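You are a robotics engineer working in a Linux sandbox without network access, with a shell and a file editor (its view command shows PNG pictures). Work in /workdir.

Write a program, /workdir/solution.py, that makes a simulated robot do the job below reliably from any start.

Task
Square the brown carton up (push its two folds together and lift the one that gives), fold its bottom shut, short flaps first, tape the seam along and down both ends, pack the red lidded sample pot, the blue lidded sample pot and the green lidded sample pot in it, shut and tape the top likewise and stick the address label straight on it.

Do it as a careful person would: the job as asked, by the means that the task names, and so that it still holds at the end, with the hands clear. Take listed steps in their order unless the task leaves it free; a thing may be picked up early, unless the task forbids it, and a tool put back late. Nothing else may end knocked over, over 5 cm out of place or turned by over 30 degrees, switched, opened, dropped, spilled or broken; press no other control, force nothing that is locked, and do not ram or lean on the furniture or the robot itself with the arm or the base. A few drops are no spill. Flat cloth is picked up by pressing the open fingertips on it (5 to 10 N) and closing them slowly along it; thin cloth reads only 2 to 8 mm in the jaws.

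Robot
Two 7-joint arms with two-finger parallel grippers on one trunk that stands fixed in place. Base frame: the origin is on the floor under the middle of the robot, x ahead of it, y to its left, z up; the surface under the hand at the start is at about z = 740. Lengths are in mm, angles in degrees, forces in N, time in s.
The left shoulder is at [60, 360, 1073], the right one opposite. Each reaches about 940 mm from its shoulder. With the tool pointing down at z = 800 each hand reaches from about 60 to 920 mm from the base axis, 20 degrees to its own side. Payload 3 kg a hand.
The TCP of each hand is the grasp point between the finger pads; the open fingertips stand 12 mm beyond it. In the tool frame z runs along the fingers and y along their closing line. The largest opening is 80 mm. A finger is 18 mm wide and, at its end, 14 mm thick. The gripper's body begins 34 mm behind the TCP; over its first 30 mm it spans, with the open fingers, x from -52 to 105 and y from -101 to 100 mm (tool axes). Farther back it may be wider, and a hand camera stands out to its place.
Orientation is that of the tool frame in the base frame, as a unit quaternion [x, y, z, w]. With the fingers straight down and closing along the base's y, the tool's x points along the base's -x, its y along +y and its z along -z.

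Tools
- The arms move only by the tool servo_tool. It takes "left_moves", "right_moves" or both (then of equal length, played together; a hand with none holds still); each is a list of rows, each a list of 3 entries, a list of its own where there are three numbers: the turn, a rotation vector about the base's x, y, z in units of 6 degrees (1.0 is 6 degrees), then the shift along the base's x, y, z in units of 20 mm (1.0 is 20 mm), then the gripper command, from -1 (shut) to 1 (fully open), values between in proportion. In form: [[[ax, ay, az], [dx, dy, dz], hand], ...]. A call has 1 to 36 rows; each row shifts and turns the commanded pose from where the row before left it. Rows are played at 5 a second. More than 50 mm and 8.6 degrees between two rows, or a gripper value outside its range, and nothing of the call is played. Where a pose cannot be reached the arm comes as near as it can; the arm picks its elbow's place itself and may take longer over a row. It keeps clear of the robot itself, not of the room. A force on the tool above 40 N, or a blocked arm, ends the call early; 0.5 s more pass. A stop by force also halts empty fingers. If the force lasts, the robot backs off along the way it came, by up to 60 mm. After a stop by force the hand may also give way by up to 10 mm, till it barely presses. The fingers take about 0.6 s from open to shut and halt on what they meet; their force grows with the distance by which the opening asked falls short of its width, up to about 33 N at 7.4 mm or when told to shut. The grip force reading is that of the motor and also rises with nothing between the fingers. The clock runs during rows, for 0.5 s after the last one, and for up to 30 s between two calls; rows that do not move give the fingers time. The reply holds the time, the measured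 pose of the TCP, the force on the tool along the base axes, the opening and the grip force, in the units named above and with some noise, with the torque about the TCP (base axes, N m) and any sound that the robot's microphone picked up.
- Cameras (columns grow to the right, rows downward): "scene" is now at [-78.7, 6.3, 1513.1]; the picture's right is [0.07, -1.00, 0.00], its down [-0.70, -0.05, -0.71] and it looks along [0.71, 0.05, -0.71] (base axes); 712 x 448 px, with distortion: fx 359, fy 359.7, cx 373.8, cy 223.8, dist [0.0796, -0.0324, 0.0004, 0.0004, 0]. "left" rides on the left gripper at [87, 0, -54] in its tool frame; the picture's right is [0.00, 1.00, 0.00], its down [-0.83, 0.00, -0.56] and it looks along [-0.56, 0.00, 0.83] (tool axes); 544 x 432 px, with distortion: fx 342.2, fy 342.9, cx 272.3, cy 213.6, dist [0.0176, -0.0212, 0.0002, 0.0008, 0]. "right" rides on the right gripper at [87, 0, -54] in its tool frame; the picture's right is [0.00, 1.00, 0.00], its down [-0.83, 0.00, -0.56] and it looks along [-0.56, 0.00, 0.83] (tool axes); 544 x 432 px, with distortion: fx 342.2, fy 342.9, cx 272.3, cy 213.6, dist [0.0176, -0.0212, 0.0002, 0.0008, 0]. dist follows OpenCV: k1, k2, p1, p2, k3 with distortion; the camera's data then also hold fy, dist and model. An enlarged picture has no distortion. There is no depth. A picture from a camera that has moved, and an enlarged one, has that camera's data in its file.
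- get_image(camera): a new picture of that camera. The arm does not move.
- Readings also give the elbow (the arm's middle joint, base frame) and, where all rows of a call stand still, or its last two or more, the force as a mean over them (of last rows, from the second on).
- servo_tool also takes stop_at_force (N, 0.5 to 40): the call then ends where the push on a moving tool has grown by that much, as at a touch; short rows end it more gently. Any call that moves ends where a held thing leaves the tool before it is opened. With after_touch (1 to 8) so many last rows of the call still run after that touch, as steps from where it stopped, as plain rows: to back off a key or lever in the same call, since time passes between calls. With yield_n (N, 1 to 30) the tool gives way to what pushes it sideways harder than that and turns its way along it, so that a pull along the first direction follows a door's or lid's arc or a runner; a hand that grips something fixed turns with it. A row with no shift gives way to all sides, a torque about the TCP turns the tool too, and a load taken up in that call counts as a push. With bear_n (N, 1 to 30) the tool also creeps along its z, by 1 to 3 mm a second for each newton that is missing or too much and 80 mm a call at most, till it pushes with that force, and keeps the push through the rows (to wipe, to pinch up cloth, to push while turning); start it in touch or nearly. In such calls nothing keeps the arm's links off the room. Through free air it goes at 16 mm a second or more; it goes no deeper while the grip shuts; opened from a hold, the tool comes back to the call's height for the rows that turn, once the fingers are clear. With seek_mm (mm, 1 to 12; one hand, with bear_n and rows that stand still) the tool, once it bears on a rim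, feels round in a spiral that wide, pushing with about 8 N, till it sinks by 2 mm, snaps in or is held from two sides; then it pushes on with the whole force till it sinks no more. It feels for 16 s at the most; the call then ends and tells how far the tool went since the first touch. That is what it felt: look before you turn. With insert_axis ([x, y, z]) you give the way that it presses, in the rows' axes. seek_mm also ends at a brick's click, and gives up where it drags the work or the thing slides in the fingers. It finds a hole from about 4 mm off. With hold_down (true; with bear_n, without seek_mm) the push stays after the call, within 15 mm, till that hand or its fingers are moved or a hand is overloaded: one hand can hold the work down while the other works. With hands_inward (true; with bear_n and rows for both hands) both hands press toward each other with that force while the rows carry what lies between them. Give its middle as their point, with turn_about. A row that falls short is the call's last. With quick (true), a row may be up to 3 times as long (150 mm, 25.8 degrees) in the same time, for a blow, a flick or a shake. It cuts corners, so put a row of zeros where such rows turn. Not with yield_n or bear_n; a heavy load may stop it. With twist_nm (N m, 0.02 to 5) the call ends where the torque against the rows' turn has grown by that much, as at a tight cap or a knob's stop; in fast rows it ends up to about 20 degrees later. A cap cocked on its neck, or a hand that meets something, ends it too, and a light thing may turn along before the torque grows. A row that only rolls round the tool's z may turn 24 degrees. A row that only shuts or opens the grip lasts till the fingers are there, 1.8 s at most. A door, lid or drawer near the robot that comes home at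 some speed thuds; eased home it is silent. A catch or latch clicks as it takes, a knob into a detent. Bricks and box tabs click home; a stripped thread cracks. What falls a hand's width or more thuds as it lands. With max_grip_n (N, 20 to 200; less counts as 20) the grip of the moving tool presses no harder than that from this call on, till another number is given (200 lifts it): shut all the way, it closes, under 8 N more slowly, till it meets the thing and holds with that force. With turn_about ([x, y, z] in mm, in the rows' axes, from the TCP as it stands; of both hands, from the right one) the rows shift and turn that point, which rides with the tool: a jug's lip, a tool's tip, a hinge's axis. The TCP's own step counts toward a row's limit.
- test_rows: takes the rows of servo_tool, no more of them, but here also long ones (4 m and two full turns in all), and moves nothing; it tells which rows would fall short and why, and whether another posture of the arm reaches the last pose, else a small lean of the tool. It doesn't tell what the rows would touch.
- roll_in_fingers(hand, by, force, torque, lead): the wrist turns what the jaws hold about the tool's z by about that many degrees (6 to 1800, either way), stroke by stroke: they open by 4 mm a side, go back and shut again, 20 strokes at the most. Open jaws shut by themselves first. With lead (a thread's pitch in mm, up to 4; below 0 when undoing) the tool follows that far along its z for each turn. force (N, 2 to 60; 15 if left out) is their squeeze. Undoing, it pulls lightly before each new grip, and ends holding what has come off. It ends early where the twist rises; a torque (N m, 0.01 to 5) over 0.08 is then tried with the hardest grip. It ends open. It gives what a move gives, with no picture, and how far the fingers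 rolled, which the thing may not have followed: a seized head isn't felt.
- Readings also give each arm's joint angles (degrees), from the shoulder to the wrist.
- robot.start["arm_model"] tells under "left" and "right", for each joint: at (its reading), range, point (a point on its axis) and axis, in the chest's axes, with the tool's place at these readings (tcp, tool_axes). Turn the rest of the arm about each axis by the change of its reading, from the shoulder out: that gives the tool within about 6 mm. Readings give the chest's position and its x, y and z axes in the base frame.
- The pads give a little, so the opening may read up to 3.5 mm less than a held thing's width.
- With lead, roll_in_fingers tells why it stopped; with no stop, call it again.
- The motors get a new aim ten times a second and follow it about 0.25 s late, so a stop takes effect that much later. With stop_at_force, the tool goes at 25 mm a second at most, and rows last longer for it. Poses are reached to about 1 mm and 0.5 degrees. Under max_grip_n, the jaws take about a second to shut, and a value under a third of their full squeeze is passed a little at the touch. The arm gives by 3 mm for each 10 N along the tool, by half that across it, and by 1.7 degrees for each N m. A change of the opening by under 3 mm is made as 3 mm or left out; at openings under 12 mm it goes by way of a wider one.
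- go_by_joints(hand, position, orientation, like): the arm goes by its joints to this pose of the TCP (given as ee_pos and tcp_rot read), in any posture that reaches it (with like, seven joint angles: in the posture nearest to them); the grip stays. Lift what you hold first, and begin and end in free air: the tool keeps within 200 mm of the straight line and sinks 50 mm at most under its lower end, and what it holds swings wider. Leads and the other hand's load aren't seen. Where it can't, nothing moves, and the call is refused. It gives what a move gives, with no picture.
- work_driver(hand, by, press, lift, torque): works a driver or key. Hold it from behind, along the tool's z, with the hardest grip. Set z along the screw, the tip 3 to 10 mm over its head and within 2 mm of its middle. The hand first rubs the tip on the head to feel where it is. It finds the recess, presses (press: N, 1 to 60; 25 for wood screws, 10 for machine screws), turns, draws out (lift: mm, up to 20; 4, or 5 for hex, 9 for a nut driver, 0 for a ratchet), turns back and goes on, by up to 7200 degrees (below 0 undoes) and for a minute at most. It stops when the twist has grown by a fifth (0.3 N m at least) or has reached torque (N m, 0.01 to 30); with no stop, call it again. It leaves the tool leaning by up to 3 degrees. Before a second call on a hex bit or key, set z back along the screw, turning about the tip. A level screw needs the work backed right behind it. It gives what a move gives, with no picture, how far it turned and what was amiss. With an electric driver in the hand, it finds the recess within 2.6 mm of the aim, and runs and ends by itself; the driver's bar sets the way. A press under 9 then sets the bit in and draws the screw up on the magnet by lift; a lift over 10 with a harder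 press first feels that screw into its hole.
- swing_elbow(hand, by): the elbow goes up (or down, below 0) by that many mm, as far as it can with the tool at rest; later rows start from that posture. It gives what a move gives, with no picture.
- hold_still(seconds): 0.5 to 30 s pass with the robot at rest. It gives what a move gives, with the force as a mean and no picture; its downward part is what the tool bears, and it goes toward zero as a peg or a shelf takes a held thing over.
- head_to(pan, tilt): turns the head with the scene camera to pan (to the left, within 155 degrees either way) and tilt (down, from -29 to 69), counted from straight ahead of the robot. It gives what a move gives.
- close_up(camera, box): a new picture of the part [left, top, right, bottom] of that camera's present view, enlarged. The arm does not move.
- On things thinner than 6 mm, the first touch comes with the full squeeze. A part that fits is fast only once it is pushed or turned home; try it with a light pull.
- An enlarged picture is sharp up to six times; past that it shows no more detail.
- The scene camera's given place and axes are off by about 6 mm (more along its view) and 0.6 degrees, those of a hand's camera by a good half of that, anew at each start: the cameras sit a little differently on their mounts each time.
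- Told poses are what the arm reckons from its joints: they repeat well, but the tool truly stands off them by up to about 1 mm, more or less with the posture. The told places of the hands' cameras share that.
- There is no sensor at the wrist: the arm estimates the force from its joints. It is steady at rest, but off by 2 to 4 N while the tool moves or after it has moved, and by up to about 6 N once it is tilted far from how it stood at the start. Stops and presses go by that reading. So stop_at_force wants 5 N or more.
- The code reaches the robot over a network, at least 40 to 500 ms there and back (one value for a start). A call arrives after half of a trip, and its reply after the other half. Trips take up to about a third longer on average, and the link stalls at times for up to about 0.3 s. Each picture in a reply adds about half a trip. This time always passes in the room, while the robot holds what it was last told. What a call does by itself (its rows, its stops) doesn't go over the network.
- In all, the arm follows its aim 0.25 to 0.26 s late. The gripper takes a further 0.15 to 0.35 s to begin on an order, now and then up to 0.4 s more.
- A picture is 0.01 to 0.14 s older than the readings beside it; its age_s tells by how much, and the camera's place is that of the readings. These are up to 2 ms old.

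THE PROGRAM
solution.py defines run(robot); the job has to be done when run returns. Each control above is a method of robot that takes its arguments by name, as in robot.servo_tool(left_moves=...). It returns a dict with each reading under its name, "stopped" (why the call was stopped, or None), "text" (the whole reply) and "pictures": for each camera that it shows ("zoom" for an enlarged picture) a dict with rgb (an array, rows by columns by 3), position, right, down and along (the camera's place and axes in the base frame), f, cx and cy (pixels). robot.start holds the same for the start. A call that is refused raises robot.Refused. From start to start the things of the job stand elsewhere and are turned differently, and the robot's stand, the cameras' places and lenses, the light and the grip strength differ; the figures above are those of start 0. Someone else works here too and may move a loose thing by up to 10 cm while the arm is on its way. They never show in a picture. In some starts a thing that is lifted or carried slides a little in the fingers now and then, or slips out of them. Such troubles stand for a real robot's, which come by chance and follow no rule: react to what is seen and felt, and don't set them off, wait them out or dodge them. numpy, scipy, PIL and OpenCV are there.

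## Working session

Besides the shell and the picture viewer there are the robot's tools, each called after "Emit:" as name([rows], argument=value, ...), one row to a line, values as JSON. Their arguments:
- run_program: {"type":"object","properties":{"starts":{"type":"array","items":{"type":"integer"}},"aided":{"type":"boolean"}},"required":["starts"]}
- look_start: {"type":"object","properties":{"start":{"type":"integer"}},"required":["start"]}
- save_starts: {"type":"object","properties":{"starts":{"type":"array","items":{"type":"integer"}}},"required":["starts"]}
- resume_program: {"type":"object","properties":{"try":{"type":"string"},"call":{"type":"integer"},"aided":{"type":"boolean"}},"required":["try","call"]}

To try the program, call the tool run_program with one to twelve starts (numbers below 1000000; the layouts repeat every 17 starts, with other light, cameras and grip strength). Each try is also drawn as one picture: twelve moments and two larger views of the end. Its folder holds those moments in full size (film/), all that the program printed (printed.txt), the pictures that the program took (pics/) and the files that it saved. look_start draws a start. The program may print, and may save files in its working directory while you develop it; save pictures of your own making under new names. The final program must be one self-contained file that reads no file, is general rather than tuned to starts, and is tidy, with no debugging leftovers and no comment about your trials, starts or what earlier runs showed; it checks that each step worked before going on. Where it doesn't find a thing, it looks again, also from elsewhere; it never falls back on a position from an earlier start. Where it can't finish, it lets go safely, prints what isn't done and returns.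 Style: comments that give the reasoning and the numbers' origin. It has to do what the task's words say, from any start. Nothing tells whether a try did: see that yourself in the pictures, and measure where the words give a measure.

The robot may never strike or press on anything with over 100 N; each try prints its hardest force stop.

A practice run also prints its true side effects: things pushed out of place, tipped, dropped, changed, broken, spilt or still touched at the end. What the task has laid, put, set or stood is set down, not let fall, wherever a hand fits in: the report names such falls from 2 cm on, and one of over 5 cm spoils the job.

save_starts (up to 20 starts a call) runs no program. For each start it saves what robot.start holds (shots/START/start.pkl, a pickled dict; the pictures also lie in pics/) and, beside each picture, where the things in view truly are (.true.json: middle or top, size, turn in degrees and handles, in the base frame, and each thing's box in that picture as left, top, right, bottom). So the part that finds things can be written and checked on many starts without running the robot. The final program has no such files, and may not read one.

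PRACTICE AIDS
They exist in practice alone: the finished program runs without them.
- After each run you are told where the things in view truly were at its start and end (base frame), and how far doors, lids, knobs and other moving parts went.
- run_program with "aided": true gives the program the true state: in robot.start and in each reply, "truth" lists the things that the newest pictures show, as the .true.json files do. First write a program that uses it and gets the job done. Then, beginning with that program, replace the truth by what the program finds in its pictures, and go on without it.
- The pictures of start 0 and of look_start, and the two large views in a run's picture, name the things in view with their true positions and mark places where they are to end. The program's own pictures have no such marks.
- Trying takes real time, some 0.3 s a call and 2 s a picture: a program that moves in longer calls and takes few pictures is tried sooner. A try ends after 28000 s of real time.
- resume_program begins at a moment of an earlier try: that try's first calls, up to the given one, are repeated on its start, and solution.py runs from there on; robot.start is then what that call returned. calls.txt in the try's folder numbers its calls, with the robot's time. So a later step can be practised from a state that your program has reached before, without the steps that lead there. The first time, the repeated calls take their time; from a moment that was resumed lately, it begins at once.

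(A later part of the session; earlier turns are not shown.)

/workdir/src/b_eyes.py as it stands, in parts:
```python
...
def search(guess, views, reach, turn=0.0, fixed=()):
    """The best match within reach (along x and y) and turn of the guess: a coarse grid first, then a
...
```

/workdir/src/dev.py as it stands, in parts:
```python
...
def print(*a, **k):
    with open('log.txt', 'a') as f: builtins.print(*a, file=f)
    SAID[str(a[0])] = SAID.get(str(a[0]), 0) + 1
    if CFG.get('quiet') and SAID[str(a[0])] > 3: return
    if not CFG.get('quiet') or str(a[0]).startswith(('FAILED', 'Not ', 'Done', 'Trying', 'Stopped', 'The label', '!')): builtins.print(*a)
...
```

```bash
cd /workdir && ./lg 119_start38 9 60 130
```

```text
9 fold the short top flaps [call 247 t529]
! SHORT 249 ('fold_top_ends', 1297) ['ach, approached as far as the arm can: row 5 (row 5: the arm would meet the other arm; short
 near limit ('fold_top_ends', 1297) right [70.8, 11.7, -18.2, 127.3, 44.5, 21.1, 117.2]
 joints left [33.4, -10.3, -34.3, 126.8, -6.4, 62.0, 2.3] -> [-0.8, -8.4, -1.4, 126.7, -0.1, 61.8, -2.2] off [ 0.1 -0.3 0.5] 1.8s 
 joints right [128.0, 14.0, -127.5, 126.4, 12.6, 62.9, -6.1] -> [-4.5, -8.2, 7.5, 126.5, 1.6, 61.8, 2.2] off [ 0.5 0. -0.1] 4.9s 
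Trying again: a pose was out of reach.
 look attempt bottom [603.7 90.8 -12.7 92.7 -51.6 -53.8 -63.7 -62.8] err [-0.8 1.3 0.1 0. 1.2 0.2 -0.8 -0.9] q 0.52
 near limit ('fold_top_ends', 1299) right [87.2, 28.5, -41.8, 115.3, 45.3, 36.8, 118.1]
 near limit ('fold_top_ends', 1300) right [89.0, 38.2, -44.3, 111.9, 52.6, 38.7, 114.7]
 near limit ('fold_top_ends', 1303) right [104.0, 34.4, -64.4, 110.7, 49.0, 52.4, 118.9]
 joints right [123.0, 15.4, -123.2, 126.3, 14.2, 63.2, -7.7] -> [-5.8, -8.3, 8.9, 126.5, 1.5, 61.9, 2.4] off [0. 0.2 0.1] 4.6s 
 look fold_top_ends bottom [603.6 89.7 -13.1 92.7 68. 69.6 -63.9 -62.7] err [-0.9 1.2 0.2 0.3 -0.8 -1.6 -1.1 -0.9] q 0.51
 fmax 5 6 
10 shut and tape the top [call 270 t590]
 look shut_in_turn bottom [603.2 88. -13.1 93.2 90. 90. 90. -62.7] err [-0.8 0.4 -0.1 0.7 0. 0. -0.3 -1. ] q 0.53
 look hold_seam bottom [603.2 88.7 -12.8 92.9 90. 90. 40.8 90. ] err [-1.3 0.9 -0.1 0.1 0. 0. 0. -0.3] q 0.55
 look hold_seam bottom [603.3 87.6 -12. 92.1 90. 90. 90. 90. ] err [-1.2 0.1 0.8 -0.6 0. 0. -0.3 -0.3] q 0.60
 joints right [-123.0, 13.4, 129.1, 126.7, -11.8, 62.4, 12.6] -> [4.4, -8.1, -1.0, 126.6, 0.0, 61.4, 3.6] off [ 0.5 0.2 -0.1] 4.6s
 find approach tape gun [ 601.9 -274.3 1.2] err [-0.1 -0.3 0.2] q 0.84 best 0.75
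 still tape gun [ 604.4 -274.4 1.4] err [ 2.4 -0.4 0.4] q 0.81 d 2.5
 gun lifted [-0.3 -0.5 -0.3] y -0 21.8 FL [-2.6 1.5 22.7] [592.0, 17.0, 797.0]
 gun aside [-0.9 -1. -0.1] y 1 21.8 FL [-3. 2.2 22. ] [592.0, 17.0, 797.0]
 in hand held [-0.8 -0.3 0.5] q 0.52
 roller moved 1.3
 gun mid [-1.1 -1.1 0.5] y -0 21.8 FL [-2.6 1.9 21.5] [592.0, 17.0, 797.0]
 heard 329 ('lay_strip', 1490) snap
 gun aside [-1.1 -1.7 0. ] y 1 21.8 FL [-1.9 1.4 18.4] [593.0, 17.0, 797.0]
 in hand held [-0.1 -1.8 0.3] q 0.52
 roller moved 2.2
 joints left [-105.9, 27.2, 110.8, 125.7, -27.7, 67.2, 18.9] -> [11.2, -8.4, -13.0, 126.6, -2.1, 61.8, -0.6] off [ 0.5 0.2 -0.2] 4
 look seal bottom [603.8 88.7 -12.6 93.2 90. 90. 90. 90. ] err [-1.7 1. -0.1 0.8 0. 0. -0.3 -0.2] q 0.48
 fmax 23 13 ['snap']
```

```bash
cd /workdir && python3 - <<'P'
import glob,re,numpy as np
num=lambda s:np.array([float(x) for x in re.search(r'\[([^\]]*)\]',s).group(1).split()])
n=0;pots=0;starts=set()
for f in sorted(glob.glob('runs/*/log.txt')):
    t=open(f).read(); L=t.split('\n'); r=f.split('/')[1]
    if int(r[:3])<70: continue
    prev=None
    for l in L:
        if 'gun lifted' in l: n+=1; prev=np.zeros(3); starts.add(r[9:])
        if 'pot held' in l: pots+=1
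        if re.search('gun (lifted|aside|mid) \[',l) and prev is not None:
            v=num(l)
            if abs(v-prev).max()>8: print(r,l[:48].strip())
            prev=v
        if 'left the tool' in l and 'STOP' in l: print(r,l[:40],'LEFT')
        if 'is not in the hand' in l: print(r,l[:60])
print(n,pots,len(starts))
P
```

```text
075_start10 !   slid gun mid [-11.1  -1.2   0.2] y -20 31.7
095_start17 ! STOP 192 ('pick', 915) stopped in row  LEFT
095_start17 Trying again: the red pot is not in the hand.
095_start18 !   slid gun lifted [-1.   0.1 12.5] y 0 21.9 FL
095_start18 !   slid gun lifted [-1.6  0.   8.6] y -0 21.9 F
095_start18 !   slid gun aside [-3.3 -0.7 13.1] y -0 21.9 FL
096_start18 !   slid gun lifted [-2.2  0.2 17.2] y -0 21.9 F
097_start18 ! STOP 119 ('pick', 915) stopped in row  LEFT
097_start18 Trying again: the tape gun is not in the hand.
100_start18 ! STOP 141 ('inspect_gun', 1427) stopped LEFT
100_start25 ! STOP 287 ('pick', 924) stopped in row  LEFT
100_start25 Trying again: the tape gun is not in the hand.
100_start25 !   slid gun lifted [ 0.9 22.1  1. ] y 0 21.8 FL
100_start26 ! STOP 222 ('pick', 924) stopped in row  LEFT
100_start26 Trying again: the green pot is not in the hand.
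108_start18 !   slid gun lifted [-0.2  0.2 16.6] y -1 21.9 F
110_start32 !   slid gun lifted [-4.6  0.8 12.4] y 1 22.1 FL
110_start32 !   slid gun mid [-16.9   1.8  15.5] y 3 23.0 FL
117_start32 !   slid gun lifted [-3.8  0.5 16. ] y 0 22.1 FL
118_start30 ! STOP 126 ('lay_strip', 1468) stopped i LEFT
109 111 30<stdin>:11: SyntaxWarning: invalid escape sequence '\['
```

```bash
cd /workdir && ./mk final && python3 -m pyflakes solution.py 2>&1 | head; wc -l solution.py; grep -n -i -E "open\(|pickle|truth|snap\(" solution.py; cp -r src src_v2
```

```text
python3.13: No module named pyflakes
1634 solution.py
```

Emit:
run_program(starts=[40,42,43,44,45,46], aided=false)

```text
start 40: the program ran to its end; ended at 808 s after 360 calls; force stops 0; side effects: none; picture: runs/120_start40/film.png
truly, at the start (base frame, mm): brown carton middle [690.0, 52.0, 742.0], turned -93.0 degrees; red lidded sample pot middle [574.0, -245.0, 770.0], turned -87.0 degrees; brown carton inside top [641.0, 54.0, 813.0], turned -93.0 degrees; blue lidded sample pot middle [654.0, -240.0, 770.0], turned -87.0 degrees; green lidded sample pot middle [734.0, -236.0, 770.0], turned -87.0 degrees; address label middle [723.0, 316.0, 823.0], turned -128.0 degrees; brown carton left bottom flap middle [605.0, 86.0, 748.0], turned to 0.0 degrees (shut 90.0, open 0.0); brown carton front bottom flap middle [599.0, 56.0, 742.0], turned to 0.0 degrees (shut 90.0, open 0.0); brown carton left wall middle [692.0, 82.0, 748.0], turned to 2.0 degrees (shut 90.0, open 0.0); brown carton right bottom flap middle [595.0, -114.0, 744.0], turned to -0.0 degrees (shut 90.0, open 0.0); brown carton back bottom flap middle [593.0, -83.0, 751.0], turned to 0.0 degrees (shut 90.0, open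 0.0); label feeder middle [749.0, 296.0, 785.0], turned -128.0 degrees; brown carton right wall middle [682.0, -118.0, 744.0], turned to 2.0 degrees (shut 90.0, open 0.0); red tape gun middle [699.0, -362.0, 777.0], turned 3.0 degrees; sample board middle [704.0, -322.0, 744.0], turned -87.0 degrees; brown carton left top flap middle [779.0, 78.0, 748.0], turned to 0.0 degrees (shut 90.0, open 0.0)
truly, at the end (base frame, mm): brown carton middle [659.0, -96.0, 797.0], turned 178.0 degrees; address label middle [657.0, 5.0, 855.0], turned -92.0 degrees; red tape gun middle [695.0, -365.0, 778.0], turned 3.0 degrees; label feeder middle [749.0, 296.0, 785.0], turned -128.0 degrees; sample board middle [704.0, -322.0, 745.0], turned -87.0 degrees; brown carton front top flap middle [660.0, -60.0, 853.0], turned to 90.2 degrees (shut 90.0, open 0.0); brown carton right top flap middle [592.0, -20.0, 849.0], turned to 90.0 degrees (shut 90.0, open 0.0); label board middle [737.0, 306.0, 744.0], turned -128.0 degrees; brown carton left top flap middle [724.0, -27.0, 849.0], turned to 90.0 degrees (shut 90.0, open 0.0); brown carton right wall middle [556.0, -21.0, 797.0], turned to 87.2 degrees (shut 90.0, open 0.0); brown carton back top flap middle [656.0, 12.0, 853.0], turned to 90.3 degrees (shut 90.0, open 0.0); brown carton back wall middle [657.0, 48.0, 797.0], turned to 92.8 degrees (shut 90.0, open 0.0)
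truly, parts that move: brown carton left bottom flap turns from 90 (shut) to 0 (open) degrees: 0 at the start, 0 to 172 on the way, 89.7 at the end; brown carton front bottom flap turns from 90 (shut) to 0 (open) degrees: 0 at the start, 0 to 90.4 on the way, 90 at the end; brown carton left wall turns from 90 (shut) to 0 (open) degrees: 2 at the start, 2 to 135 on the way, 87.2 at the end; brown carton right bottom flap turns from 90 (shut) to 0 (open) degrees: -0 at the start, -0 to 172 on the way, 89.7 at the end; brown carton back bottom flap turns from 90 (shut) to 0 (open) degrees: 0 at the start, 0 to 90.4 on the way, 90 at the end; brown carton right wall turns from 90 (shut) to 0 (open) degrees: 2 at the start, 2 to 135 on the way, 87.2 at the end; brown carton left top flap turns from 90 (shut) to 0 (open) degrees: 0 at the start, -106.8 to 138 on the way, 90 at the end; brown carton back wall turns from 90 (shut) to 0 (open) degrees: 178 at the start, 45 to 178 on the way, 92.8 at the end
The label lies 1 degrees off the line of the carton.
Done.

start 42: the program ran to its end; ended at 790 s after 363 calls; force stops 0; side effects: none; picture: runs/120_start42/film.png
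truly, at the start (base frame, mm): brown carton middle [674.0, 63.0, 742.0], turned -93.0 degrees; red lidded sample pot middle [583.0, -229.0, 770.0], turned -91.0 degrees; brown carton inside top [625.0, 65.0, 813.0], turned -93.0 degrees; blue lidded sample pot middle [663.0, -230.0, 770.0], turned -91.0 degrees; green lidded sample pot middle [743.0, -231.0, 770.0], turned -91.0 degrees; address label middle [691.0, 291.0, 823.0], turned -55.0 degrees; brown carton right bottom flap middle [579.0, -103.0, 744.0], turned to -0.0 degrees (shut 90.0, open 0.0); brown carton back bottom flap middle [577.0, -73.0, 751.0], turned to 0.0 degrees (shut 90.0, open 0.0); brown carton right wall middle [667.0, -107.0, 744.0], turned to 2.0 degrees (shut 90.0, open 0.0); brown carton back wall middle [668.0, -77.0, 751.0], turned to 178.0 degrees (shut 90.0, open 0.0); brown carton left bottom flap middle [588.0, 97.0, 748.0], turned to 0.0 degrees (shut 90.0, open 0.0); brown carton front bottom flap middle [583.0, 67.0, 742.0], turned to 0.0 degrees (shut 90.0, open 0.0); sample board middle [707.0, -316.0, 744.0], turned -91.0 degrees; red tape gun middle [700.0, -355.0, 777.0], turned -1.0 degrees; label feeder middle [718.0, 310.0, 785.0], turned -55.0 degrees; brown carton left wall middle [676.0, 93.0, 748.0], turned to 2.0 degrees (shut 90.0, open 0.0)
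truly, at the end (base frame, mm): brown carton middle [658.0, -82.0, 797.0], turned 177.0 degrees; address label middle [658.0, 19.0, 855.0], turned -94.0 degrees; label feeder middle [718.0, 310.0, 785.0], turned -55.0 degrees; red tape gun middle [693.0, -350.0, 777.0], turned -1.0 degrees; sample board middle [707.0, -316.0, 744.0], turned -91.0 degrees; label board middle [705.0, 301.0, 744.0], turned -55.0 degrees; brown carton front top flap middle [660.0, -46.0, 853.0], turned to 90.2 degrees (shut 90.0, open 0.0); brown carton right top flap middle [593.0, -4.0, 849.0], turned to 90.0 degrees (shut 90.0, open 0.0); brown carton left top flap middle [725.0, -15.0, 849.0], turned to 90.0 degrees (shut 90.0, open 0.0); brown carton back top flap middle [658.0, 26.0, 853.0], turned to 90.3 degrees (shut 90.0, open 0.0); brown carton right wall middle [558.0, -4.0, 797.0], turned to 87.3 degrees (shut 90.0, open 0.0); brown carton back wall middle [660.0, 62.0, 797.0], turned to 92.7 degrees (shut 90.0, open 0.0)
truly, parts that move: brown carton right bottom flap turns from 90 (shut) to 0 (open) degrees: -0 at the start, -0 to 172 on the way, 89.7 at the end; brown carton back bottom flap turns from 90 (shut) to 0 (open) degrees: 0 at the start, 0 to 90.4 on the way, 90 at the end; brown carton right wall turns from 90 (shut) to 0 (open) degrees: 2 at the start, 2 to 135 on the way, 87.3 at the end; brown carton back wall turns from 90 (shut) to 0 (open) degrees: 178 at the start, 45 to 178 on the way, 92.7 at the end; brown carton left bottom flap turns from 90 (shut) to 0 (open) degrees: 0 at the start, 0 to 172 on the way, 89.7 at the end; brown carton front bottom flap turns from 90 (shut) to 0 (open) degrees: 0 at the start, -0.4 to 90.4 on the way, 90 at the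 end; brown carton left wall turns from 90 (shut) to 0 (open) degrees: 2 at the start, 2 to 135 on the way, 87.3 at the end; brown carton right top flap turns from 90 (shut) to 0 (open) degrees: -0 at the start, -108 to 137.5 on the way, 90 at the end
The label lies 0 degrees off the line of the carton.
Done.

start 43: the program ran to its end; ended at 829 s after 368 calls; force stops 0; side effects: none; picture: runs/120_start43/film.png
truly, at the start (base frame, mm): brown carton middle [698.0, 63.0, 742.0], turned -86.0 degrees; red lidded sample pot middle [574.0, -222.0, 770.0], turned -86.0 degrees; brown carton inside top [648.0, 60.0, 813.0], turned -86.0 degrees; blue lidded sample pot middle [653.0, -217.0, 770.0], turned -86.0 degrees; green lidded sample pot middle [733.0, -212.0, 770.0], turned -86.0 degrees; address label middle [684.0, 302.0, 823.0], turned -88.0 degrees; red tape gun middle [700.0, -339.0, 777.0], turned 4.0 degrees; sample board middle [704.0, -299.0, 744.0], turned -86.0 degrees; brown carton right bottom flap middle [621.0, -112.0, 744.0], turned to -0.0 degrees (shut 90.0, open 0.0); brown carton back bottom flap middle [615.0, -82.0, 751.0], turned to 0.0 degrees (shut 90.0, open 0.0); brown carton right wall middle [708.0, -107.0, 744.0], turned to 2.0 degrees (shut 90.0, open 0.0); brown carton left bottom flap middle [608.0, 88.0, 748.0], turned to 0.0 degrees (shut 90.0, open 0.0); brown carton back wall middle [706.0, -76.0, 751.0], turned to 178.0 degrees (shut 90.0, open 0.0); label feeder middle [717.0, 303.0, 785.0], turned -88.0 degrees; brown carton front bottom flap middle [606.0, 58.0, 742.0], turned to 0.0 degrees (shut 90.0, open 0.0); label board middle [701.0, 303.0, 744.0], turned -88.0 degrees
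truly, at the end (base frame, mm): brown carton middle [656.0, -71.0, 797.0], turned 176.0 degrees; address label middle [657.0, 30.0, 855.0], turned -94.0 degrees; red tape gun middle [689.0, -340.0, 777.0], turned 3.0 degrees; label feeder middle [717.0, 303.0, 785.0], turned -88.0 degrees; sample board middle [704.0, -299.0, 744.0], turned -86.0 degrees; label board middle [701.0, 303.0, 744.0], turned -88.0 degrees; brown carton front top flap middle [659.0, -35.0, 853.0], turned to 90.2 degrees (shut 90.0, open 0.0); brown carton right top flap middle [592.0, 7.0, 849.0], turned to 90.0 degrees (shut 90.0, open 0.0); brown carton back top flap middle [657.0, 37.0, 853.0], turned to 90.3 degrees (shut 90.0, open 0.0); brown carton back wall middle [660.0, 73.0, 797.0], turned to 92.8 degrees (shut 90.0, open 0.0); brown carton left top flap middle [724.0, -5.0, 849.0], turned to 90.0 degrees (shut 90.0, open 0.0); brown carton right wall middle [557.0, 8.0, 797.0], turned to 87.2 degrees (shut 90.0, open 0.0)
truly, parts that move: brown carton right bottom flap turns from 90 (shut) to 0 (open) degrees: -0 at the start, -0 to 172 on the way, 89.7 at the end; brown carton back bottom flap turns from 90 (shut) to 0 (open) degrees: 0 at the start, 0 to 90.4 on the way, 90 at the end; brown carton right wall turns from 90 (shut) to 0 (open) degrees: 2 at the start, 2 to 135 on the way, 87.2 at the end; brown carton left bottom flap turns from 90 (shut) to 0 (open) degrees: 0 at the start, 0 to 172 on the way, 89.7 at the end; brown carton back wall turns from 90 (shut) to 0 (open) degrees: 178 at the start, 45 to 178 on the way, 92.8 at the end; brown carton front bottom flap turns from 90 (shut) to 0 (open) degrees: 0 at the start, 0 to 90.4 on the way, 90 at the end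; brown carton left wall turns from 90 (shut) to 0 (open) degrees: 2 at the start, 2 to 135 on the way, 87.2 at the end; brown carton left top flap turns from 90 (shut) to 0 (open) degrees: 0 at the start, -107.5 to 138 on the way, 90 at the end
The label lies 0 degrees off the line of the carton.
Done.

start 44: the program ran to its end; ended at 902 s after 363 calls; force stops 0; side effects: none; picture: runs/120_start44/film.png
truly, at the start (base frame, mm): brown carton middle [675.0, 57.0, 742.0], turned -92.0 degrees; red lidded sample pot middle [587.0, -212.0, 770.0], turned -92.0 degrees; brown carton inside top [626.0, 59.0, 813.0], turned -92.0 degrees; blue lidded sample pot middle [667.0, -215.0, 770.0], turned -92.0 degrees; green lidded sample pot middle [746.0, -218.0, 770.0], turned -92.0 degrees; address label middle [757.0, 294.0, 823.0], turned -97.0 degrees; brown carton left bottom flap middle [589.0, 90.0, 748.0], turned to 0.0 degrees (shut 90.0, open 0.0); brown carton right bottom flap middle [583.0, -110.0, 744.0], turned to -0.0 degrees (shut 90.0, open 0.0); red tape gun middle [700.0, -341.0, 777.0], turned -2.0 degrees; brown carton back bottom flap middle [580.0, -80.0, 751.0], turned to 0.0 degrees (shut 90.0, open 0.0); brown carton front bottom flap middle [584.0, 60.0, 742.0], turned to 0.0 degrees (shut 90.0, open 0.0); sample board middle [708.0, -302.0, 744.0], turned -92.0 degrees; brown carton left wall middle [676.0, 87.0, 748.0], turned to 2.0 degrees (shut 90.0, open 0.0); brown carton right wall middle [671.0, -113.0, 744.0], turned to 2.0 degrees (shut 90.0, open 0.0); brown carton back wall middle [672.0, -83.0, 751.0], turned to 178.0 degrees (shut 90.0, open 0.0); label feeder middle [790.0, 290.0, 785.0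], turned -97.0 degrees
truly, at the end (base frame, mm): brown carton middle [647.0, -59.0, 797.0], turned 171.0 degrees; address label middle [658.0, 41.0, 855.0], turned -100.0 degrees; red tape gun middle [695.0, -338.0, 777.0], turned -3.0 degrees; sample board middle [707.0, -304.0, 744.0], turned -93.0 degrees; label feeder middle [791.0, 289.0, 785.0], turned -97.0 degrees; brown carton front top flap middle [653.0, -24.0, 853.0], turned to 90.2 degrees (shut 90.0, open 0.0); label board middle [775.0, 291.0, 744.0], turned -97.0 degrees; brown carton back top flap middle [658.0, 49.0, 853.0], turned to 90.2 degrees (shut 90.0, open 0.0); brown carton back wall middle [664.0, 84.0, 797.0], turned to 92.8 degrees (shut 90.0, open 0.0); brown carton right top flap middle [591.0, 25.0, 849.0], turned to 89.9 degrees (shut 90.0, open 0.0); brown carton left top flap middle [721.0, 0.0, 849.0], turned to 89.9 degrees (shut 90.0, open 0.0)
truly, parts that move: brown carton left bottom flap turns from 90 (shut) to 0 (open) degrees: 0 at the start, 0 to 172 on the way, 89.7 at the end; brown carton right bottom flap turns from 90 (shut) to 0 (open) degrees: -0 at the start, -0 to 172 on the way, 89.7 at the end; brown carton back bottom flap turns from 90 (shut) to 0 (open) degrees: 0 at the start, 0 to 90.4 on the way, 90 at the end; brown carton front bottom flap turns from 90 (shut) to 0 (open) degrees: 0 at the start, -0.1 to 90.4 on the way, 90 at the end; brown carton left wall turns from 90 (shut) to 0 (open) degrees: 2 at the start, 2 to 135 on the way, 87.2 at the end; brown carton right wall turns from 90 (shut) to 0 (open) degrees: 2 at the start, 2 to 135 on the way, 87.2 at the end; brown carton back wall turns from 90 (shut) to 0 (open) degrees: 178 at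 the start, 45 to 178 on the way, 92.8 at the end; brown carton right top flap turns from 90 (shut) to 0 (open) degrees: -0 at the start, -110.9 to 136.4 on the way, 89.9 at the end
The label lies 0 degrees off the line of the carton.
Done.

start 45: the program ran to its end; ended at 809 s after 372 calls; force stops 0; side effects: none; picture: runs/120_start45/film.png
truly, at the start (base frame, mm): brown carton middle [705.0, 62.0, 742.0], turned -96.0 degrees; red lidded sample pot middle [589.0, -216.0, 770.0], turned -93.0 degrees; brown carton inside top [656.0, 66.0, 813.0], turned -96.0 degrees; blue lidded sample pot middle [669.0, -221.0, 770.0], turned -93.0 degrees; green lidded sample pot middle [749.0, -225.0, 770.0], turned -93.0 degrees; address label middle [675.0, 279.0, 823.0], turned -78.0 degrees; label feeder middle [707.0, 286.0, 785.0], turned -78.0 degrees; label board middle [691.0, 282.0, 744.0], turned -78.0 degrees; brown carton right bottom flap middle [602.0, -99.0, 744.0], turned to -0.0 degrees (shut 90.0, open 0.0); brown carton back bottom flap middle [601.0, -69.0, 751.0], turned to 0.0 degrees (shut 90.0, open 0.0); brown carton left bottom flap middle [621.0, 100.0, 748.0], turned to 0.0 degrees (shut 90.0, open 0.0); brown carton right wall middle [689.0, -108.0, 744.0], turned to 2.0 degrees (shut 90.0, open 0.0); brown carton left wall middle [708.0, 92.0, 748.0], turned to 2.0 degrees (shut 90.0, open 0.0); brown carton back wall middle [692.0, -78.0, 751.0], turned to 178.0 degrees (shut 90.0, open 0.0); brown carton front bottom flap middle [614.0, 70.0, 742.0], turned to 0.0 degrees (shut 90.0, open 0.0); sample board middle [709.0, -308.0, 744.0], turned -93.0 degrees
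truly, at the end (base frame, mm): brown carton middle [655.0, -67.0, 797.0], turned 175.0 degrees; address label middle [659.0, 34.0, 855.0], turned -96.0 degrees; label feeder middle [707.0, 286.0, 785.0], turned -78.0 degrees; red tape gun middle [698.0, -347.0, 777.0], turned -3.0 degrees; sample board middle [709.0, -308.0, 744.0], turned -93.0 degrees; label board middle [692.0, 282.0, 744.0], turned -78.0 degrees; brown carton front top flap middle [658.0, -31.0, 853.0], turned to 90.2 degrees (shut 90.0, open 0.0); brown carton right top flap middle [593.0, 13.0, 849.0], turned to 89.9 degrees (shut 90.0, open 0.0); brown carton back top flap middle [659.0, 41.0, 853.0], turned to 90.3 degrees (shut 90.0, open 0.0); brown carton back wall middle [662.0, 77.0, 797.0], turned to 92.8 degrees (shut 90.0, open 0.0); brown carton left top flap middle [724.0, -3.0, 849.0], turned to 89.9 degrees (shut 90.0, open 0.0); brown carton right wall middle [557.0, 14.0, 797.0], turned to 87.2 degrees (shut 90.0, open 0.0)
truly, parts that move: brown carton right bottom flap turns from 90 (shut) to 0 (open) degrees: -0 at the start, -0 to 172 on the way, 89.7 at the end; brown carton back bottom flap turns from 90 (shut) to 0 (open) degrees: 0 at the start, 0 to 90.4 on the way, 90 at the end; brown carton left bottom flap turns from 90 (shut) to 0 (open) degrees: 0 at the start, 0 to 172 on the way, 89.7 at the end; brown carton right wall turns from 90 (shut) to 0 (open) degrees: 2 at the start, 2 to 135 on the way, 87.2 at the end; brown carton left wall turns from 90 (shut) to 0 (open) degrees: 2 at the start, 2 to 135 on the way, 87.2 at the end; brown carton back wall turns from 90 (shut) to 0 (open) degrees: 178 at the start, 45 to 178 on the way, 92.8 at the end; brown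 carton front bottom flap turns from 90 (shut) to 0 (open) degrees: 0 at the start, -0.2 to 90.4 on the way, 90 at the end; brown carton right top flap turns from 90 (shut) to 0 (open) degrees: -0 at the start, -109.4 to 135.9 on the way, 89.9 at the end
Trying again: the blue pot is not in the hand.
The label lies 0 degrees off the line of the carton.
Done.

start 46: the program ran to its end; ended at 816 s after 372 calls; force stops 0; side effects: none; picture: runs/120_start46/film.png
truly, at the start (base frame, mm): brown carton middle [693.0, 78.0, 742.0], turned -85.0 degrees; red lidded sample pot middle [580.0, -227.0, 770.0], turned -88.0 degrees; brown carton inside top [643.0, 73.0, 813.0], turned -85.0 degrees; blue lidded sample pot middle [660.0, -224.0, 770.0], turned -88.0 degrees; green lidded sample pot middle [739.0, -222.0, 770.0], turned -88.0 degrees; address label middle [728.0, 318.0, 823.0], turned -111.0 degrees; red tape gun middle [701.0, -348.0, 777.0], turned 2.0 degrees; brown carton right bottom flap middle [621.0, -99.0, 744.0], turned to -0.0 degrees (shut 90.0, open 0.0); sample board middle [708.0, -308.0, 744.0], turned -88.0 degrees; brown carton back bottom flap middle [614.0, -70.0, 751.0], turned to 0.0 degrees (shut 90.0, open 0.0); brown carton right wall middle [708.0, -92.0, 744.0], turned to 2.0 degrees (shut 90.0, open 0.0); brown carton back wall middle [705.0, -62.0, 751.0], turned to 178.0 degrees (shut 90.0, open 0.0); brown carton left bottom flap middle [603.0, 100.0, 748.0], turned to 0.0 degrees (shut 90.0, open 0.0); brown carton right top flap middle [795.0, -84.0, 744.0], turned to -0.0 degrees (shut 90.0, open 0.0); brown carton front bottom flap middle [602.0, 70.0, 742.0], turned to 0.0 degrees (shut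 90.0, open 0.0); brown carton back top flap middle [796.0, -54.0, 751.0], turned to 0.0 degrees (shut 90.0, open 0.0)
truly, at the end (base frame, mm): brown carton middle [659.0, -77.0, 797.0], turned 178.0 degrees; address label middle [657.0, 26.0, 855.0], turned -92.0 degrees; red tape gun middle [695.0, -348.0, 778.0], turned 2.0 degrees; label feeder middle [759.0, 306.0, 785.0], turned -111.0 degrees; sample board middle [708.0, -308.0, 745.0], turned -88.0 degrees; brown carton front top flap middle [661.0, -42.0, 853.0], turned to 90.2 degrees (shut 90.0, open 0.0); label board middle [744.0, 311.0, 744.0], turned -111.0 degrees; brown carton right top flap middle [593.0, -1.0, 849.0], turned to 89.9 degrees (shut 90.0, open 0.0); brown carton back top flap middle [658.0, 31.0, 853.0], turned to 90.2 degrees (shut 90.0, open 0.0); brown carton left top flap middle [725.0, -10.0, 849.0], turned to 89.9 degrees (shut 90.0, open 0.0); brown carton back wall middle [659.0, 66.0, 797.0], turned to 92.8 degrees (shut 90.0, open 0.0); brown carton right wall middle [557.0, -1.0, 797.0], turned to 87.2 degrees (shut 90.0, open 0.0)
truly, parts that move: brown carton right bottom flap turns from 90 (shut) to 0 (open) degrees: -0 at the start, -0 to 172 on the way, 89.7 at the end; brown carton back bottom flap turns from 90 (shut) to 0 (open) degrees: 0 at the start, 0 to 90.4 on the way, 90 at the end; brown carton right wall turns from 90 (shut) to 0 (open) degrees: 2 at the start, 2 to 135 on the way, 87.2 at the end; brown carton back wall turns from 90 (shut) to 0 (open) degrees: 178 at the start, 45 to 178 on the way, 92.8 at the end; brown carton left bottom flap turns from 90 (shut) to 0 (open) degrees: 0 at the start, 0 to 172 on the way, 89.7 at the end; brown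 carton right top flap turns from 90 (shut) to 0 (open) degrees: -0 at the start, -109.4 to 139.8 on the way, 89.9 at the end; brown carton front bottom flap turns from 90 (shut) to 0 (open) degrees: 0 at the start, 0 to 90.4 on the way, 90 at the end; brown carton back top flap turns from 90 (shut) to 0 (open) degrees: 0 at the start, -124.2 to 90.4 on the way, 90.2 at the end
The label lies 0 degrees off the line of the carton.
Done.
```

```bash
cd /workdir && ls runs | tail -12 && ls runs/120_start40 && ls runs/120_start40/pics | tail -20 && ls runs/120_start40/film && cat runs/120_start45/printed.txt
```

```text
118_start29
118_start30
118_start36
118_start37
118_start38
119_start38
120_start40
120_start42
120_start43
120_start44
120_start45
120_start46
calls.txt
film
film.png
pics
printed.txt
solution.py
370_left.json
370_left.png
379_right.json
379_right.png
394_left.json
394_left.png
395_right.json
395_right.png
396_zoom.json
396_zoom.png
398_left.json
398_left.png
399_right.json
399_right.png
405_left.json
405_left.png
406_right.json
406_right.png
407_zoom.json
407_zoom.png
00_0s.png
01_31s.png
02_68s.png
03_96s.png
04_142s.png
05_186s.png
06_264s.png
07_337s.png
08_468s.png
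09_581s.png
10_763s.png
11_808s.png
Trying again: the blue pot is not in the hand.
The label lies 0 degrees off the line of the carton.
Done.
```

View /workdir/runs/120_start45/film.png

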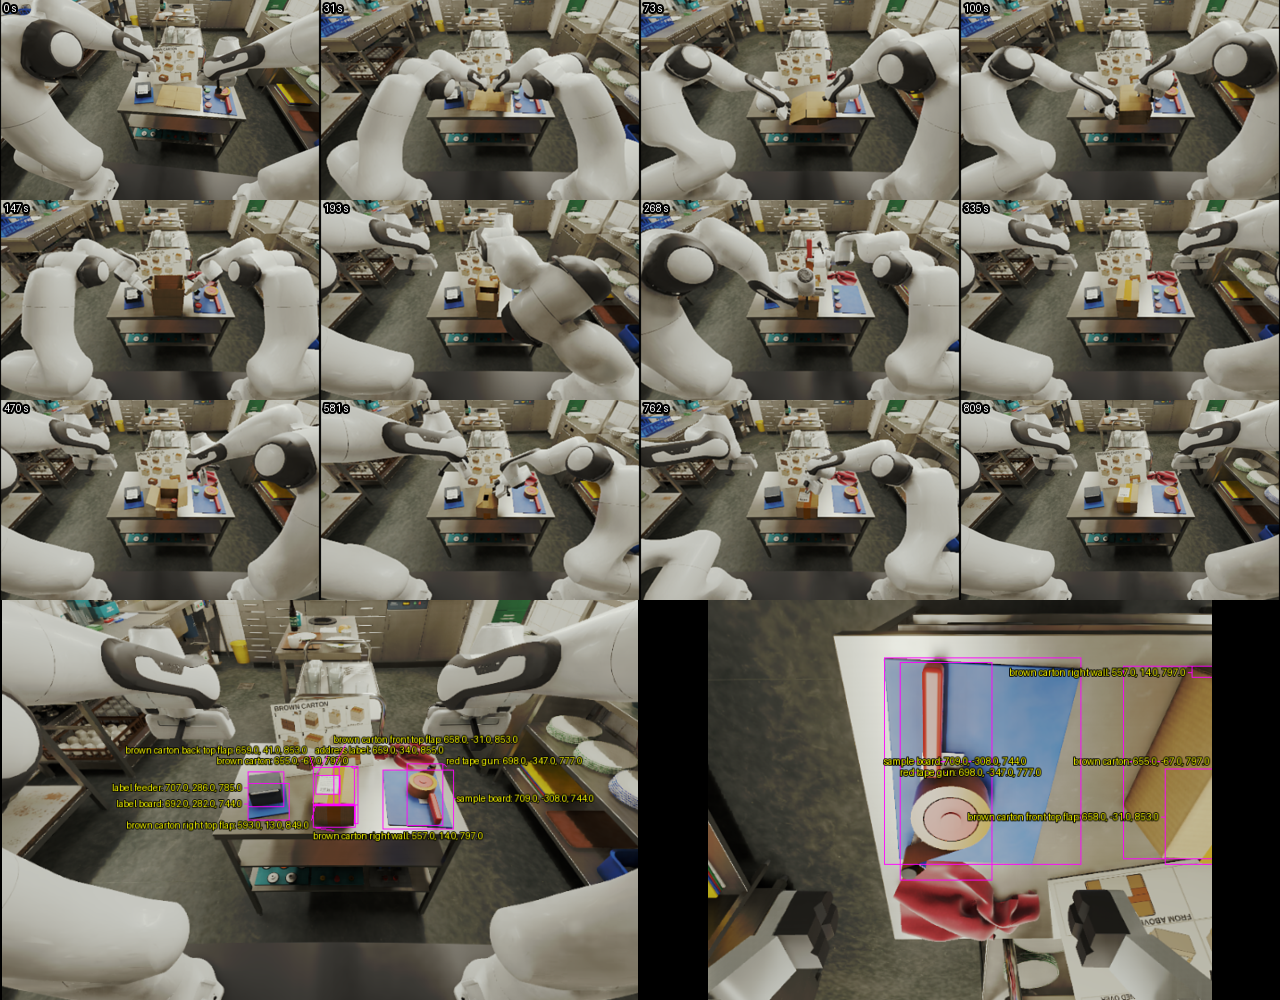

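```bash
cd /workdir && wc -l solution.py && sed -n 1,420p solution.py
```

```text
1634 solution.py
"""Squares a flat carton, tapes its bottom, packs three pots, tapes its top and labels it.

Lengths are in mm, angles in degrees, forces in N.
"""
from collections import namedtuple
from contextlib import suppress
from dataclasses import dataclass, replace
from itertools import product

import cv2
import numpy as np
from scipy.spatial.transform import Rotation

X, Y, Z = np.eye(3)
SIDE = {'left': 1, 'right': -1}      # sign of y on each hand's own side

TABLE = 740.0
BOARD_TOP = TABLE + 8

# The carton, as measured: inside length and width, card thickness, flap height, and the distance
# of the flaps' creases from the middle of the walls (the short flaps fold in under the long ones).
LENGTH, WIDTH, CARD, FLAP = 200.0, 140.0, 3.5, 70.0
LONG_CREASE, SHORT_CREASE = 55.5, 51.75
HALF_L, HALF_W = (LENGTH + CARD) / 2, (WIDTH + CARD) / 2      # from the axis to the creases
CREASE_Z = {'flaps': TABLE + 71 + 2 * LONG_CREASE, 'bottom': TABLE + CARD / 2 + 2 * LONG_CREASE}
FLAT_LEFT, FLAT_RIGHT = -101.0, 241.0     # the flat carton's folds, from the middle of its lower wall

POT_RADIUS, POT_HEIGHT = 24.0, 43.0
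HANDLE_HEIGHT = 29.0                      # of the middle of the tape gun's handle where it lies
FEEDER_TOP = BOARD_TOP + 75
LABEL_LENGTH, LABEL_WIDTH = 100.0, 76.0

# The gripper: the fingertips stand TIP beyond the TCP and are 2 * FINGER wide and THICK thick.
TIP, FINGER, THICK = 12.5, 9.0, 14.0
CAMERA_AT = np.array([87.0, 0, -54])
STIFFNESS = 2.1         # N a millimetre, of a hand and the carton that it presses on


class Failed(Exception):
    """A step did not go as planned."""


class OutOfReach(Failed):
    """A joint came to its end on the way."""


def require(condition, trouble):
    if not condition:
        raise Failed(trouble)


# ---------------------------------------------------------------------------------------- geometry

def vec(*values):
    return np.array(values, float)


def unit(v):
    return np.asarray(v, float) / np.linalg.norm(v)


def cosd(angle):
    return np.cos(np.radians(angle))


def sind(angle):
    return np.sin(np.radians(angle))


def rot(axis, angle):
    return Rotation.from_rotvec(np.radians(angle) * axis).as_matrix()


def turn_of(R):
    """Rotation vector in degrees."""
    return np.degrees(Rotation.from_matrix(R).as_rotvec())


def nearest(angle, wanted, period):
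    """The angle, changed by whole periods to lie as near as it can to the wanted one."""
    return wanted + (angle - wanted + period / 2) % period - period / 2


def steps(first, last, step):
    return np.linspace(first, last, max(2, int(np.ceil(abs(last - first) / step)) + 1))


def down(camera):
    """Fingers straight down, with the hand camera (the tool's x) on the given level side."""
    return np.column_stack([camera, np.cross(-Z, camera), -Z])


def leaning(side, angle, camera):
    """As down(), with the wrist leaning to the left (side 1) or right (side -1)."""
    return rot(X, -side * angle) @ down(camera)


DOWN = down(-X)

# A waypoint of the TCP; what is left out stays as it was.
Pose = namedtuple('Pose', 'p R gap', defaults=(None, None, None))


class Frame:
    """Axes that stand on the table, turned by yaw about the vertical."""

    def __init__(self, origin, yaw):
        self.origin, self.R = np.asarray(origin, float), rot(Z, yaw)

    def point(self, x, y, z):
        return self.origin + self.R @ vec(x, y, z)

    def local(self, point):
        return self.R.T @ (point - self.origin)

    def tips(self, at, R, gap, x=0.0, y=0.0):
        """The pose that brings the point (x, y) of the fingertips' plane to a place in this frame."""
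        R = self.R @ R
        return Pose(self.point(*at) - R @ vec(x, y, TIP), R, gap)


def shifted(pose, by):
    return pose._replace(p=pose.p + by)


# -------------------------------------------------------------------------------------------- arms

class Arms:
    """Moves the hands through waypoints and keeps track of what they were last told."""

    def __init__(self, robot):
        self.robot = robot
        self.read = robot.start
        self.sounds = []
        self.aim = {hand: Pose(self.place(hand), self.attitude(hand), 80.0) for hand in SIDE}

    def place(self, hand):
        return np.array(self.read[hand + '_ee_pos'], float)

    def attitude(self, hand):
        return Rotation.from_quat(self.read[hand + '_tcp_rot']).as_matrix()

    def force(self, hand):
        return np.array(self.read[hand + '_force'], float)

    def torque(self, hand):
        return np.array(self.read[hand + '_wrist_torque'], float)

    def gap(self, hand):
        return self.read[hand + '_finger_gap']

    def call(self, tool, **arguments):
        self.read = getattr(self.robot, tool)(**arguments)
        for line in self.read['text'].split('\n'):
            if line.startswith('heard:'):
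                self.sounds += [sound.strip() for sound in line[6:].split(',')]
        return self.read

    def adopt(self, hand):
        """Takes the measured pose for the commanded one, as the robot does after a stop."""
        self.aim[hand] = Pose(self.place(hand), self.attitude(hand), self.aim[hand].gap)

    def reached(self, hand, pose, first, last):
        """How far the hand has come on a path: the value for which pose(value) is nearest to it."""
        return min(steps(first, last, 1), key=lambda value: np.linalg.norm(pose(value).p - self.place(hand)))

    def go_by_joints(self, hand, pose, like):
        """Takes the hand through free air to a pose, in the posture nearest to the given joint angles."""
        reply = self.call('go_by_joints', hand=hand, position=pose.p.tolist(), like=list(like),
                          orientation=Rotation.from_matrix(pose.R).as_quat().tolist())
        self.aim[hand] = pose._replace(gap=self.aim[hand].gap)
        if np.linalg.norm(self.place(hand) - pose.p) > 2.5:
            self.adopt(hand)
        require(not reply['stopped'], reply['stopped'])

    def unwind(self, hand, limit):
        """Near the shoulder, the arm's first and third joints wind up against each other till one of
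        them is at its end. Past the limit they are turned back, which needs free air round the hand."""
        joints = self.read[hand + '_joint angles']
        if max(abs(joints[0]), abs(joints[2])) > limit:
            self.go_by_joints(hand, self.aim[hand], [0, 0, 0, joints[3], 0, 60, joints[6]])

    def move(self, step=40, turn=8, may_stop=False, **arguments):
        """Plays left= and/or right= (a Pose or a list of them) in rows of at most step mm and turn
        degrees. Returns whether the robot stopped early, which is an error unless may_stop is set."""
        paths = {hand: arguments.pop(hand) for hand in SIDE if hand in arguments}
        paths = {hand: [path] if isinstance(path, Pose) else path for hand, path in paths.items()}
        aim, rows = dict(self.aim), {hand: [] for hand in paths}
        for index in range(max(map(len, paths.values()))):
            goals = {}
            for hand, path in paths.items():
                given = path[index] if index < len(path) else Pose()
                goals[hand] = Pose(*(old if new is None else new for old, new in zip(aim[hand], given)))
            count = max(self._rows_needed(aim[hand], goals[hand], step, turn) for hand in paths)
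            for hand in paths:
                rows[hand] += self._rows(aim[hand], goals[hand], count)
            aim.update(goals)
        for first in range(0, max(map(len, rows.values())), 36):
            batch = {hand + '_moves': rows[hand][first:first + 36] for hand in paths}
            reply = self.call('servo_tool', **batch, **arguments)
            short = 'short by' in reply['text']
            if reply['stopped'] or short:
                self.aim = aim
                for hand in SIDE if reply['stopped'] else paths:      # a stop also slackens the other hand
                    self.adopt(hand)
                if not reply['stopped']:
                    raise OutOfReach('a pose was out of reach')
                require(may_stop, reply['stopped'])
                return True
        self.aim = aim
        return False

    def both(self, pose, values, **arguments):
        """Moves both hands through pose(side, value) for each of the values."""
        paths = {hand: [pose(side, *np.atleast_1d(value)) for value in values] for hand, side in SIDE.items()}
        return self.move(**paths, **arguments)

    def nudge(self, hand, by, **arguments):
        return self.move(**{hand: shifted(self.aim[hand], by)}, **arguments)

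    @staticmethod
    def _rows_needed(start, goal, step, turn):
        angle = np.linalg.norm(turn_of(goal.R @ DOWN.T) - turn_of(start.R @ DOWN.T))
        return max(1, int(np.ceil(max(np.linalg.norm(goal.p - start.p) / step, angle / turn) - 1e-6)))

    @staticmethod
    def _rows(start, goal, count):
        # Attitudes are blended as turns away from DOWN, so the wrist always rolls through the middle
        # of its range and never the other way round into its stop.
        turns = np.linspace(turn_of(start.R @ DOWN.T), turn_of(goal.R @ DOWN.T), count + 1)
        attitudes = Rotation.from_rotvec(np.radians(turns))
        turns = np.degrees((attitudes[1:] * attitudes[:-1].inv()).as_rotvec())
        shift = (goal.p - start.p) / count
        return [[(turn / 6).tolist(), (shift / 20).tolist(), goal.gap / 40 - 1] for turn in turns]



# ------------------------------------------------------------------------------------------ shapes
# The sizes of the things are those that fit their pictures; only their places change from job to job.

# A box or, if round, a cylinder about its third axis. The axes are half extents, as columns.
Solid = namedtuple('Solid', 'centre axes colour round', defaults=(None, False))


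def block(frame, centre, size, colour=None, round=False):
    return Solid(frame.point(*centre), frame.R * vec(*size) / 2, colour, round)


def rod(start, end, radius):
    along = (end - start) / 2
    across = unit(np.cross(along, vec(1, 1, 0.1)))
    return Solid(start + along, np.column_stack([across * radius, np.cross(unit(along), across) * radius, along]),
                 round=True)


@dataclass
class Thing:
    """Something that stands on the table. Its freedoms are the fields that pictures have to tell, and it
    counts as seen if it reaches the least fitness in one of them (see fitness(): about 1 at best)."""
    x: float
    y: float
    yaw: float = 0.0

    freedoms = ('x', 'y', 'yaw')
    least = 0.7

    def frame(self, z=TABLE):
        return Frame((self.x, self.y, z), self.yaw)

    def apart(self, other):
        """How far it lies from the other, counting a degree as a millimetre."""
        return np.linalg.norm([self.x - other.x, self.y - other.y, self.yaw - other.yaw])


class Board(Thing):
    """The blue board under the pots and the tape gun."""

    name = 'board'

    def solids(self):
        return [block(self.frame(), (0, 0, 4), (320, 230, 8), 'blue')]

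    def bears(self, thing):
        x, y, _ = self.frame().local(thing.frame().origin)
        return abs(x) < 160 and abs(y) < 115


@dataclass
class Label(Thing):
    """The address label, heading from its bar code to its first line."""
    z: float = FEEDER_TOP

    name = 'label'

    def solids(self):
        return [block(self.frame(self.z), (0, 0, 0), (LABEL_LENGTH, LABEL_WIDTH, 0.2), 'white')]


class Feeder(Thing):
    """The label's feeder on its board, placed by the label that juts out of it."""

    name = 'label feeder'

    def label(self):
        return Label(self.x, self.y, self.yaw)

    def solids(self):
        frame = self.frame(BOARD_TOP)
        return self.label().solids() + [block(frame, (37, 0, 37), (108, 117, 74)),
                                        block(frame, (16.5, 0, -4), (179, 150, 8), 'blue')]


@dataclass
class Gun(Thing):
    """The tape gun lying on its side, heading from its handle to its head: handle, roll and hub."""
    foot: float = BOARD_TOP

    name = 'tape gun'
    least = 0.57        # from near by, part of it is outside the picture

    def solids(self):
        frame = self.frame(self.foot + HANDLE_HEIGHT)
        return [block(frame, (5.5, 0, 0), (129, 21, 31), 'red'),
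                block(frame, (130, 27, 1), (108, 108, 50), round=True),
                block(frame, (130, 27, 26), (75.6, 75.6, 0.2), 'red', round=True)]


@dataclass
class Pot(Thing):
    colour: str = ''
    foot: float = BOARD_TOP

    freedoms = ('x', 'y')
    least = 0.82        # more than its edges alone can reach, so the colour has to be right too

    @property
    def name(self):
        return self.colour + ' pot'

    def solids(self):
        frame = self.frame(self.foot + POT_HEIGHT)
        return [block(frame, (0, 0, -5.5), (47.2, 47.2, 11.5), self.colour, round=True),
                block(frame, (0, 0, -27), (41.2, 41.2, 32), round=True)]


FLAPS = ('far', 'near', 'left', 'right')
FLAT, SHUT = 2.0, 90.0


@dataclass
class Carton(Thing):
    """Placed by the middle of the face that it rests on and the heading of its length (on end: of its axis)."""
    rests_on: str = 'side'   # 'side' (a long wall), 'flaps' (bottom up), 'end' (a short wall) or 'bottom'
    shear: float = 90.0      # angle between its long and short walls
    far: float = 0.0         # the four upper flaps, named for yaw 0: 0 stands straight, below 0 leans out
    near: float = 0.0
    left: float = 0.0
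    right: float = 0.0

    name = 'carton'
    least = 0.5         # many of its edges are brown on brown

    def middle(self):
        if self.rests_on == 'side':
            return self.frame().point(WIDTH * cosd(self.shear) / 2, 0, WIDTH * sind(self.shear) / 2)
        return self.frame(CREASE_Z.get(self.rests_on, TABLE + 160) - 20).origin

    @property
    def freedoms(self):
        shear = ('shear',) if self.shear != FLAT else ()
        flaps = FLAPS if self.rests_on in CREASE_Z else ()
        return ('x', 'y', 'yaw') + shear + tuple(name for name in flaps if getattr(self, name) != SHUT)

    def solids(self):
        """Three panels for each wall in turn (right, far, left, near): the wall, its upper and its lower flap."""
        across = WIDTH * vec(cosd(self.shear), sind(self.shear), 0)
        corners = np.array([-X * LENGTH / 2, X * LENGTH / 2, X * LENGTH / 2 + across, -X * LENGTH / 2 + across])
        if self.rests_on == 'side':
            axes, height = np.column_stack([X, Z, -Y]), CARD
        elif self.rests_on == 'end':
            corners, axes, height = corners - across / 2, rot(Y, 90), LENGTH / 2 + CARD
        else:
            corners, axes, height = corners - across / 2, np.eye(3), CREASE_Z[self.rests_on] - LONG_CREASE - TABLE
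        lower = SHUT if self.rests_on == 'bottom' else 0
        panels = []
        for index, upper in enumerate((self.right, self.far, self.left, self.near)):
            along = (corners[(index + 1) % 4] - corners[index]) / 2
            out = np.cross(unit(along), Z)
            middle = corners[index] + along + out * CARD / 2
            crease, spare = ((LONG_CREASE, 1), (SHORT_CREASE, -1))[index % 2]
            panels.append((middle, along, out, Z * crease))
            for end, angle in ((1, upper), (-1, lower)):
                reach = (end * Z * cosd(angle) - out * sind(angle)) * (FLAP + 1) / 2
                panels.append((middle + end * crease * Z + reach, along + unit(along) * spare,
                               unit(np.cross(reach, along)), reach))
        frame = self.frame(TABLE + height)
        R = frame.R @ axes
        return [Solid(frame.origin + R @ middle, R @ np.column_stack([along, normal * CARD / 2, up]), 'brown')
                for middle, along, normal, up in panels]


@dataclass
class Held(Thing):
    """A thing that was taken at the pose grip and is now carried at the pose hand. Between flat pads it
    can only slide along the tool's x and z (here x and y) and turn about their closing line (yaw)."""
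    thing: Thing = None
    grip: Pose = None
    hand: Pose = None

    def solids(self):
        R = self.hand.R @ rot(Y, self.yaw) @ self.grip.R.T
        origin = self.place_of(np.zeros(3))
        return [solid._replace(centre=origin + R @ (solid.centre - self.grip.p), axes=R @ solid.axes)
                for solid in self.thing.solids()]

    def place_of(self, point):
        """Where a point of the thing is now, given in the tool's axes as it was taken."""
        return self.hand.p + self.hand.R @ (vec(self.x, 0, self.y) + rot(Y, self.yaw) @ point)

    def correct(self, pose):
```

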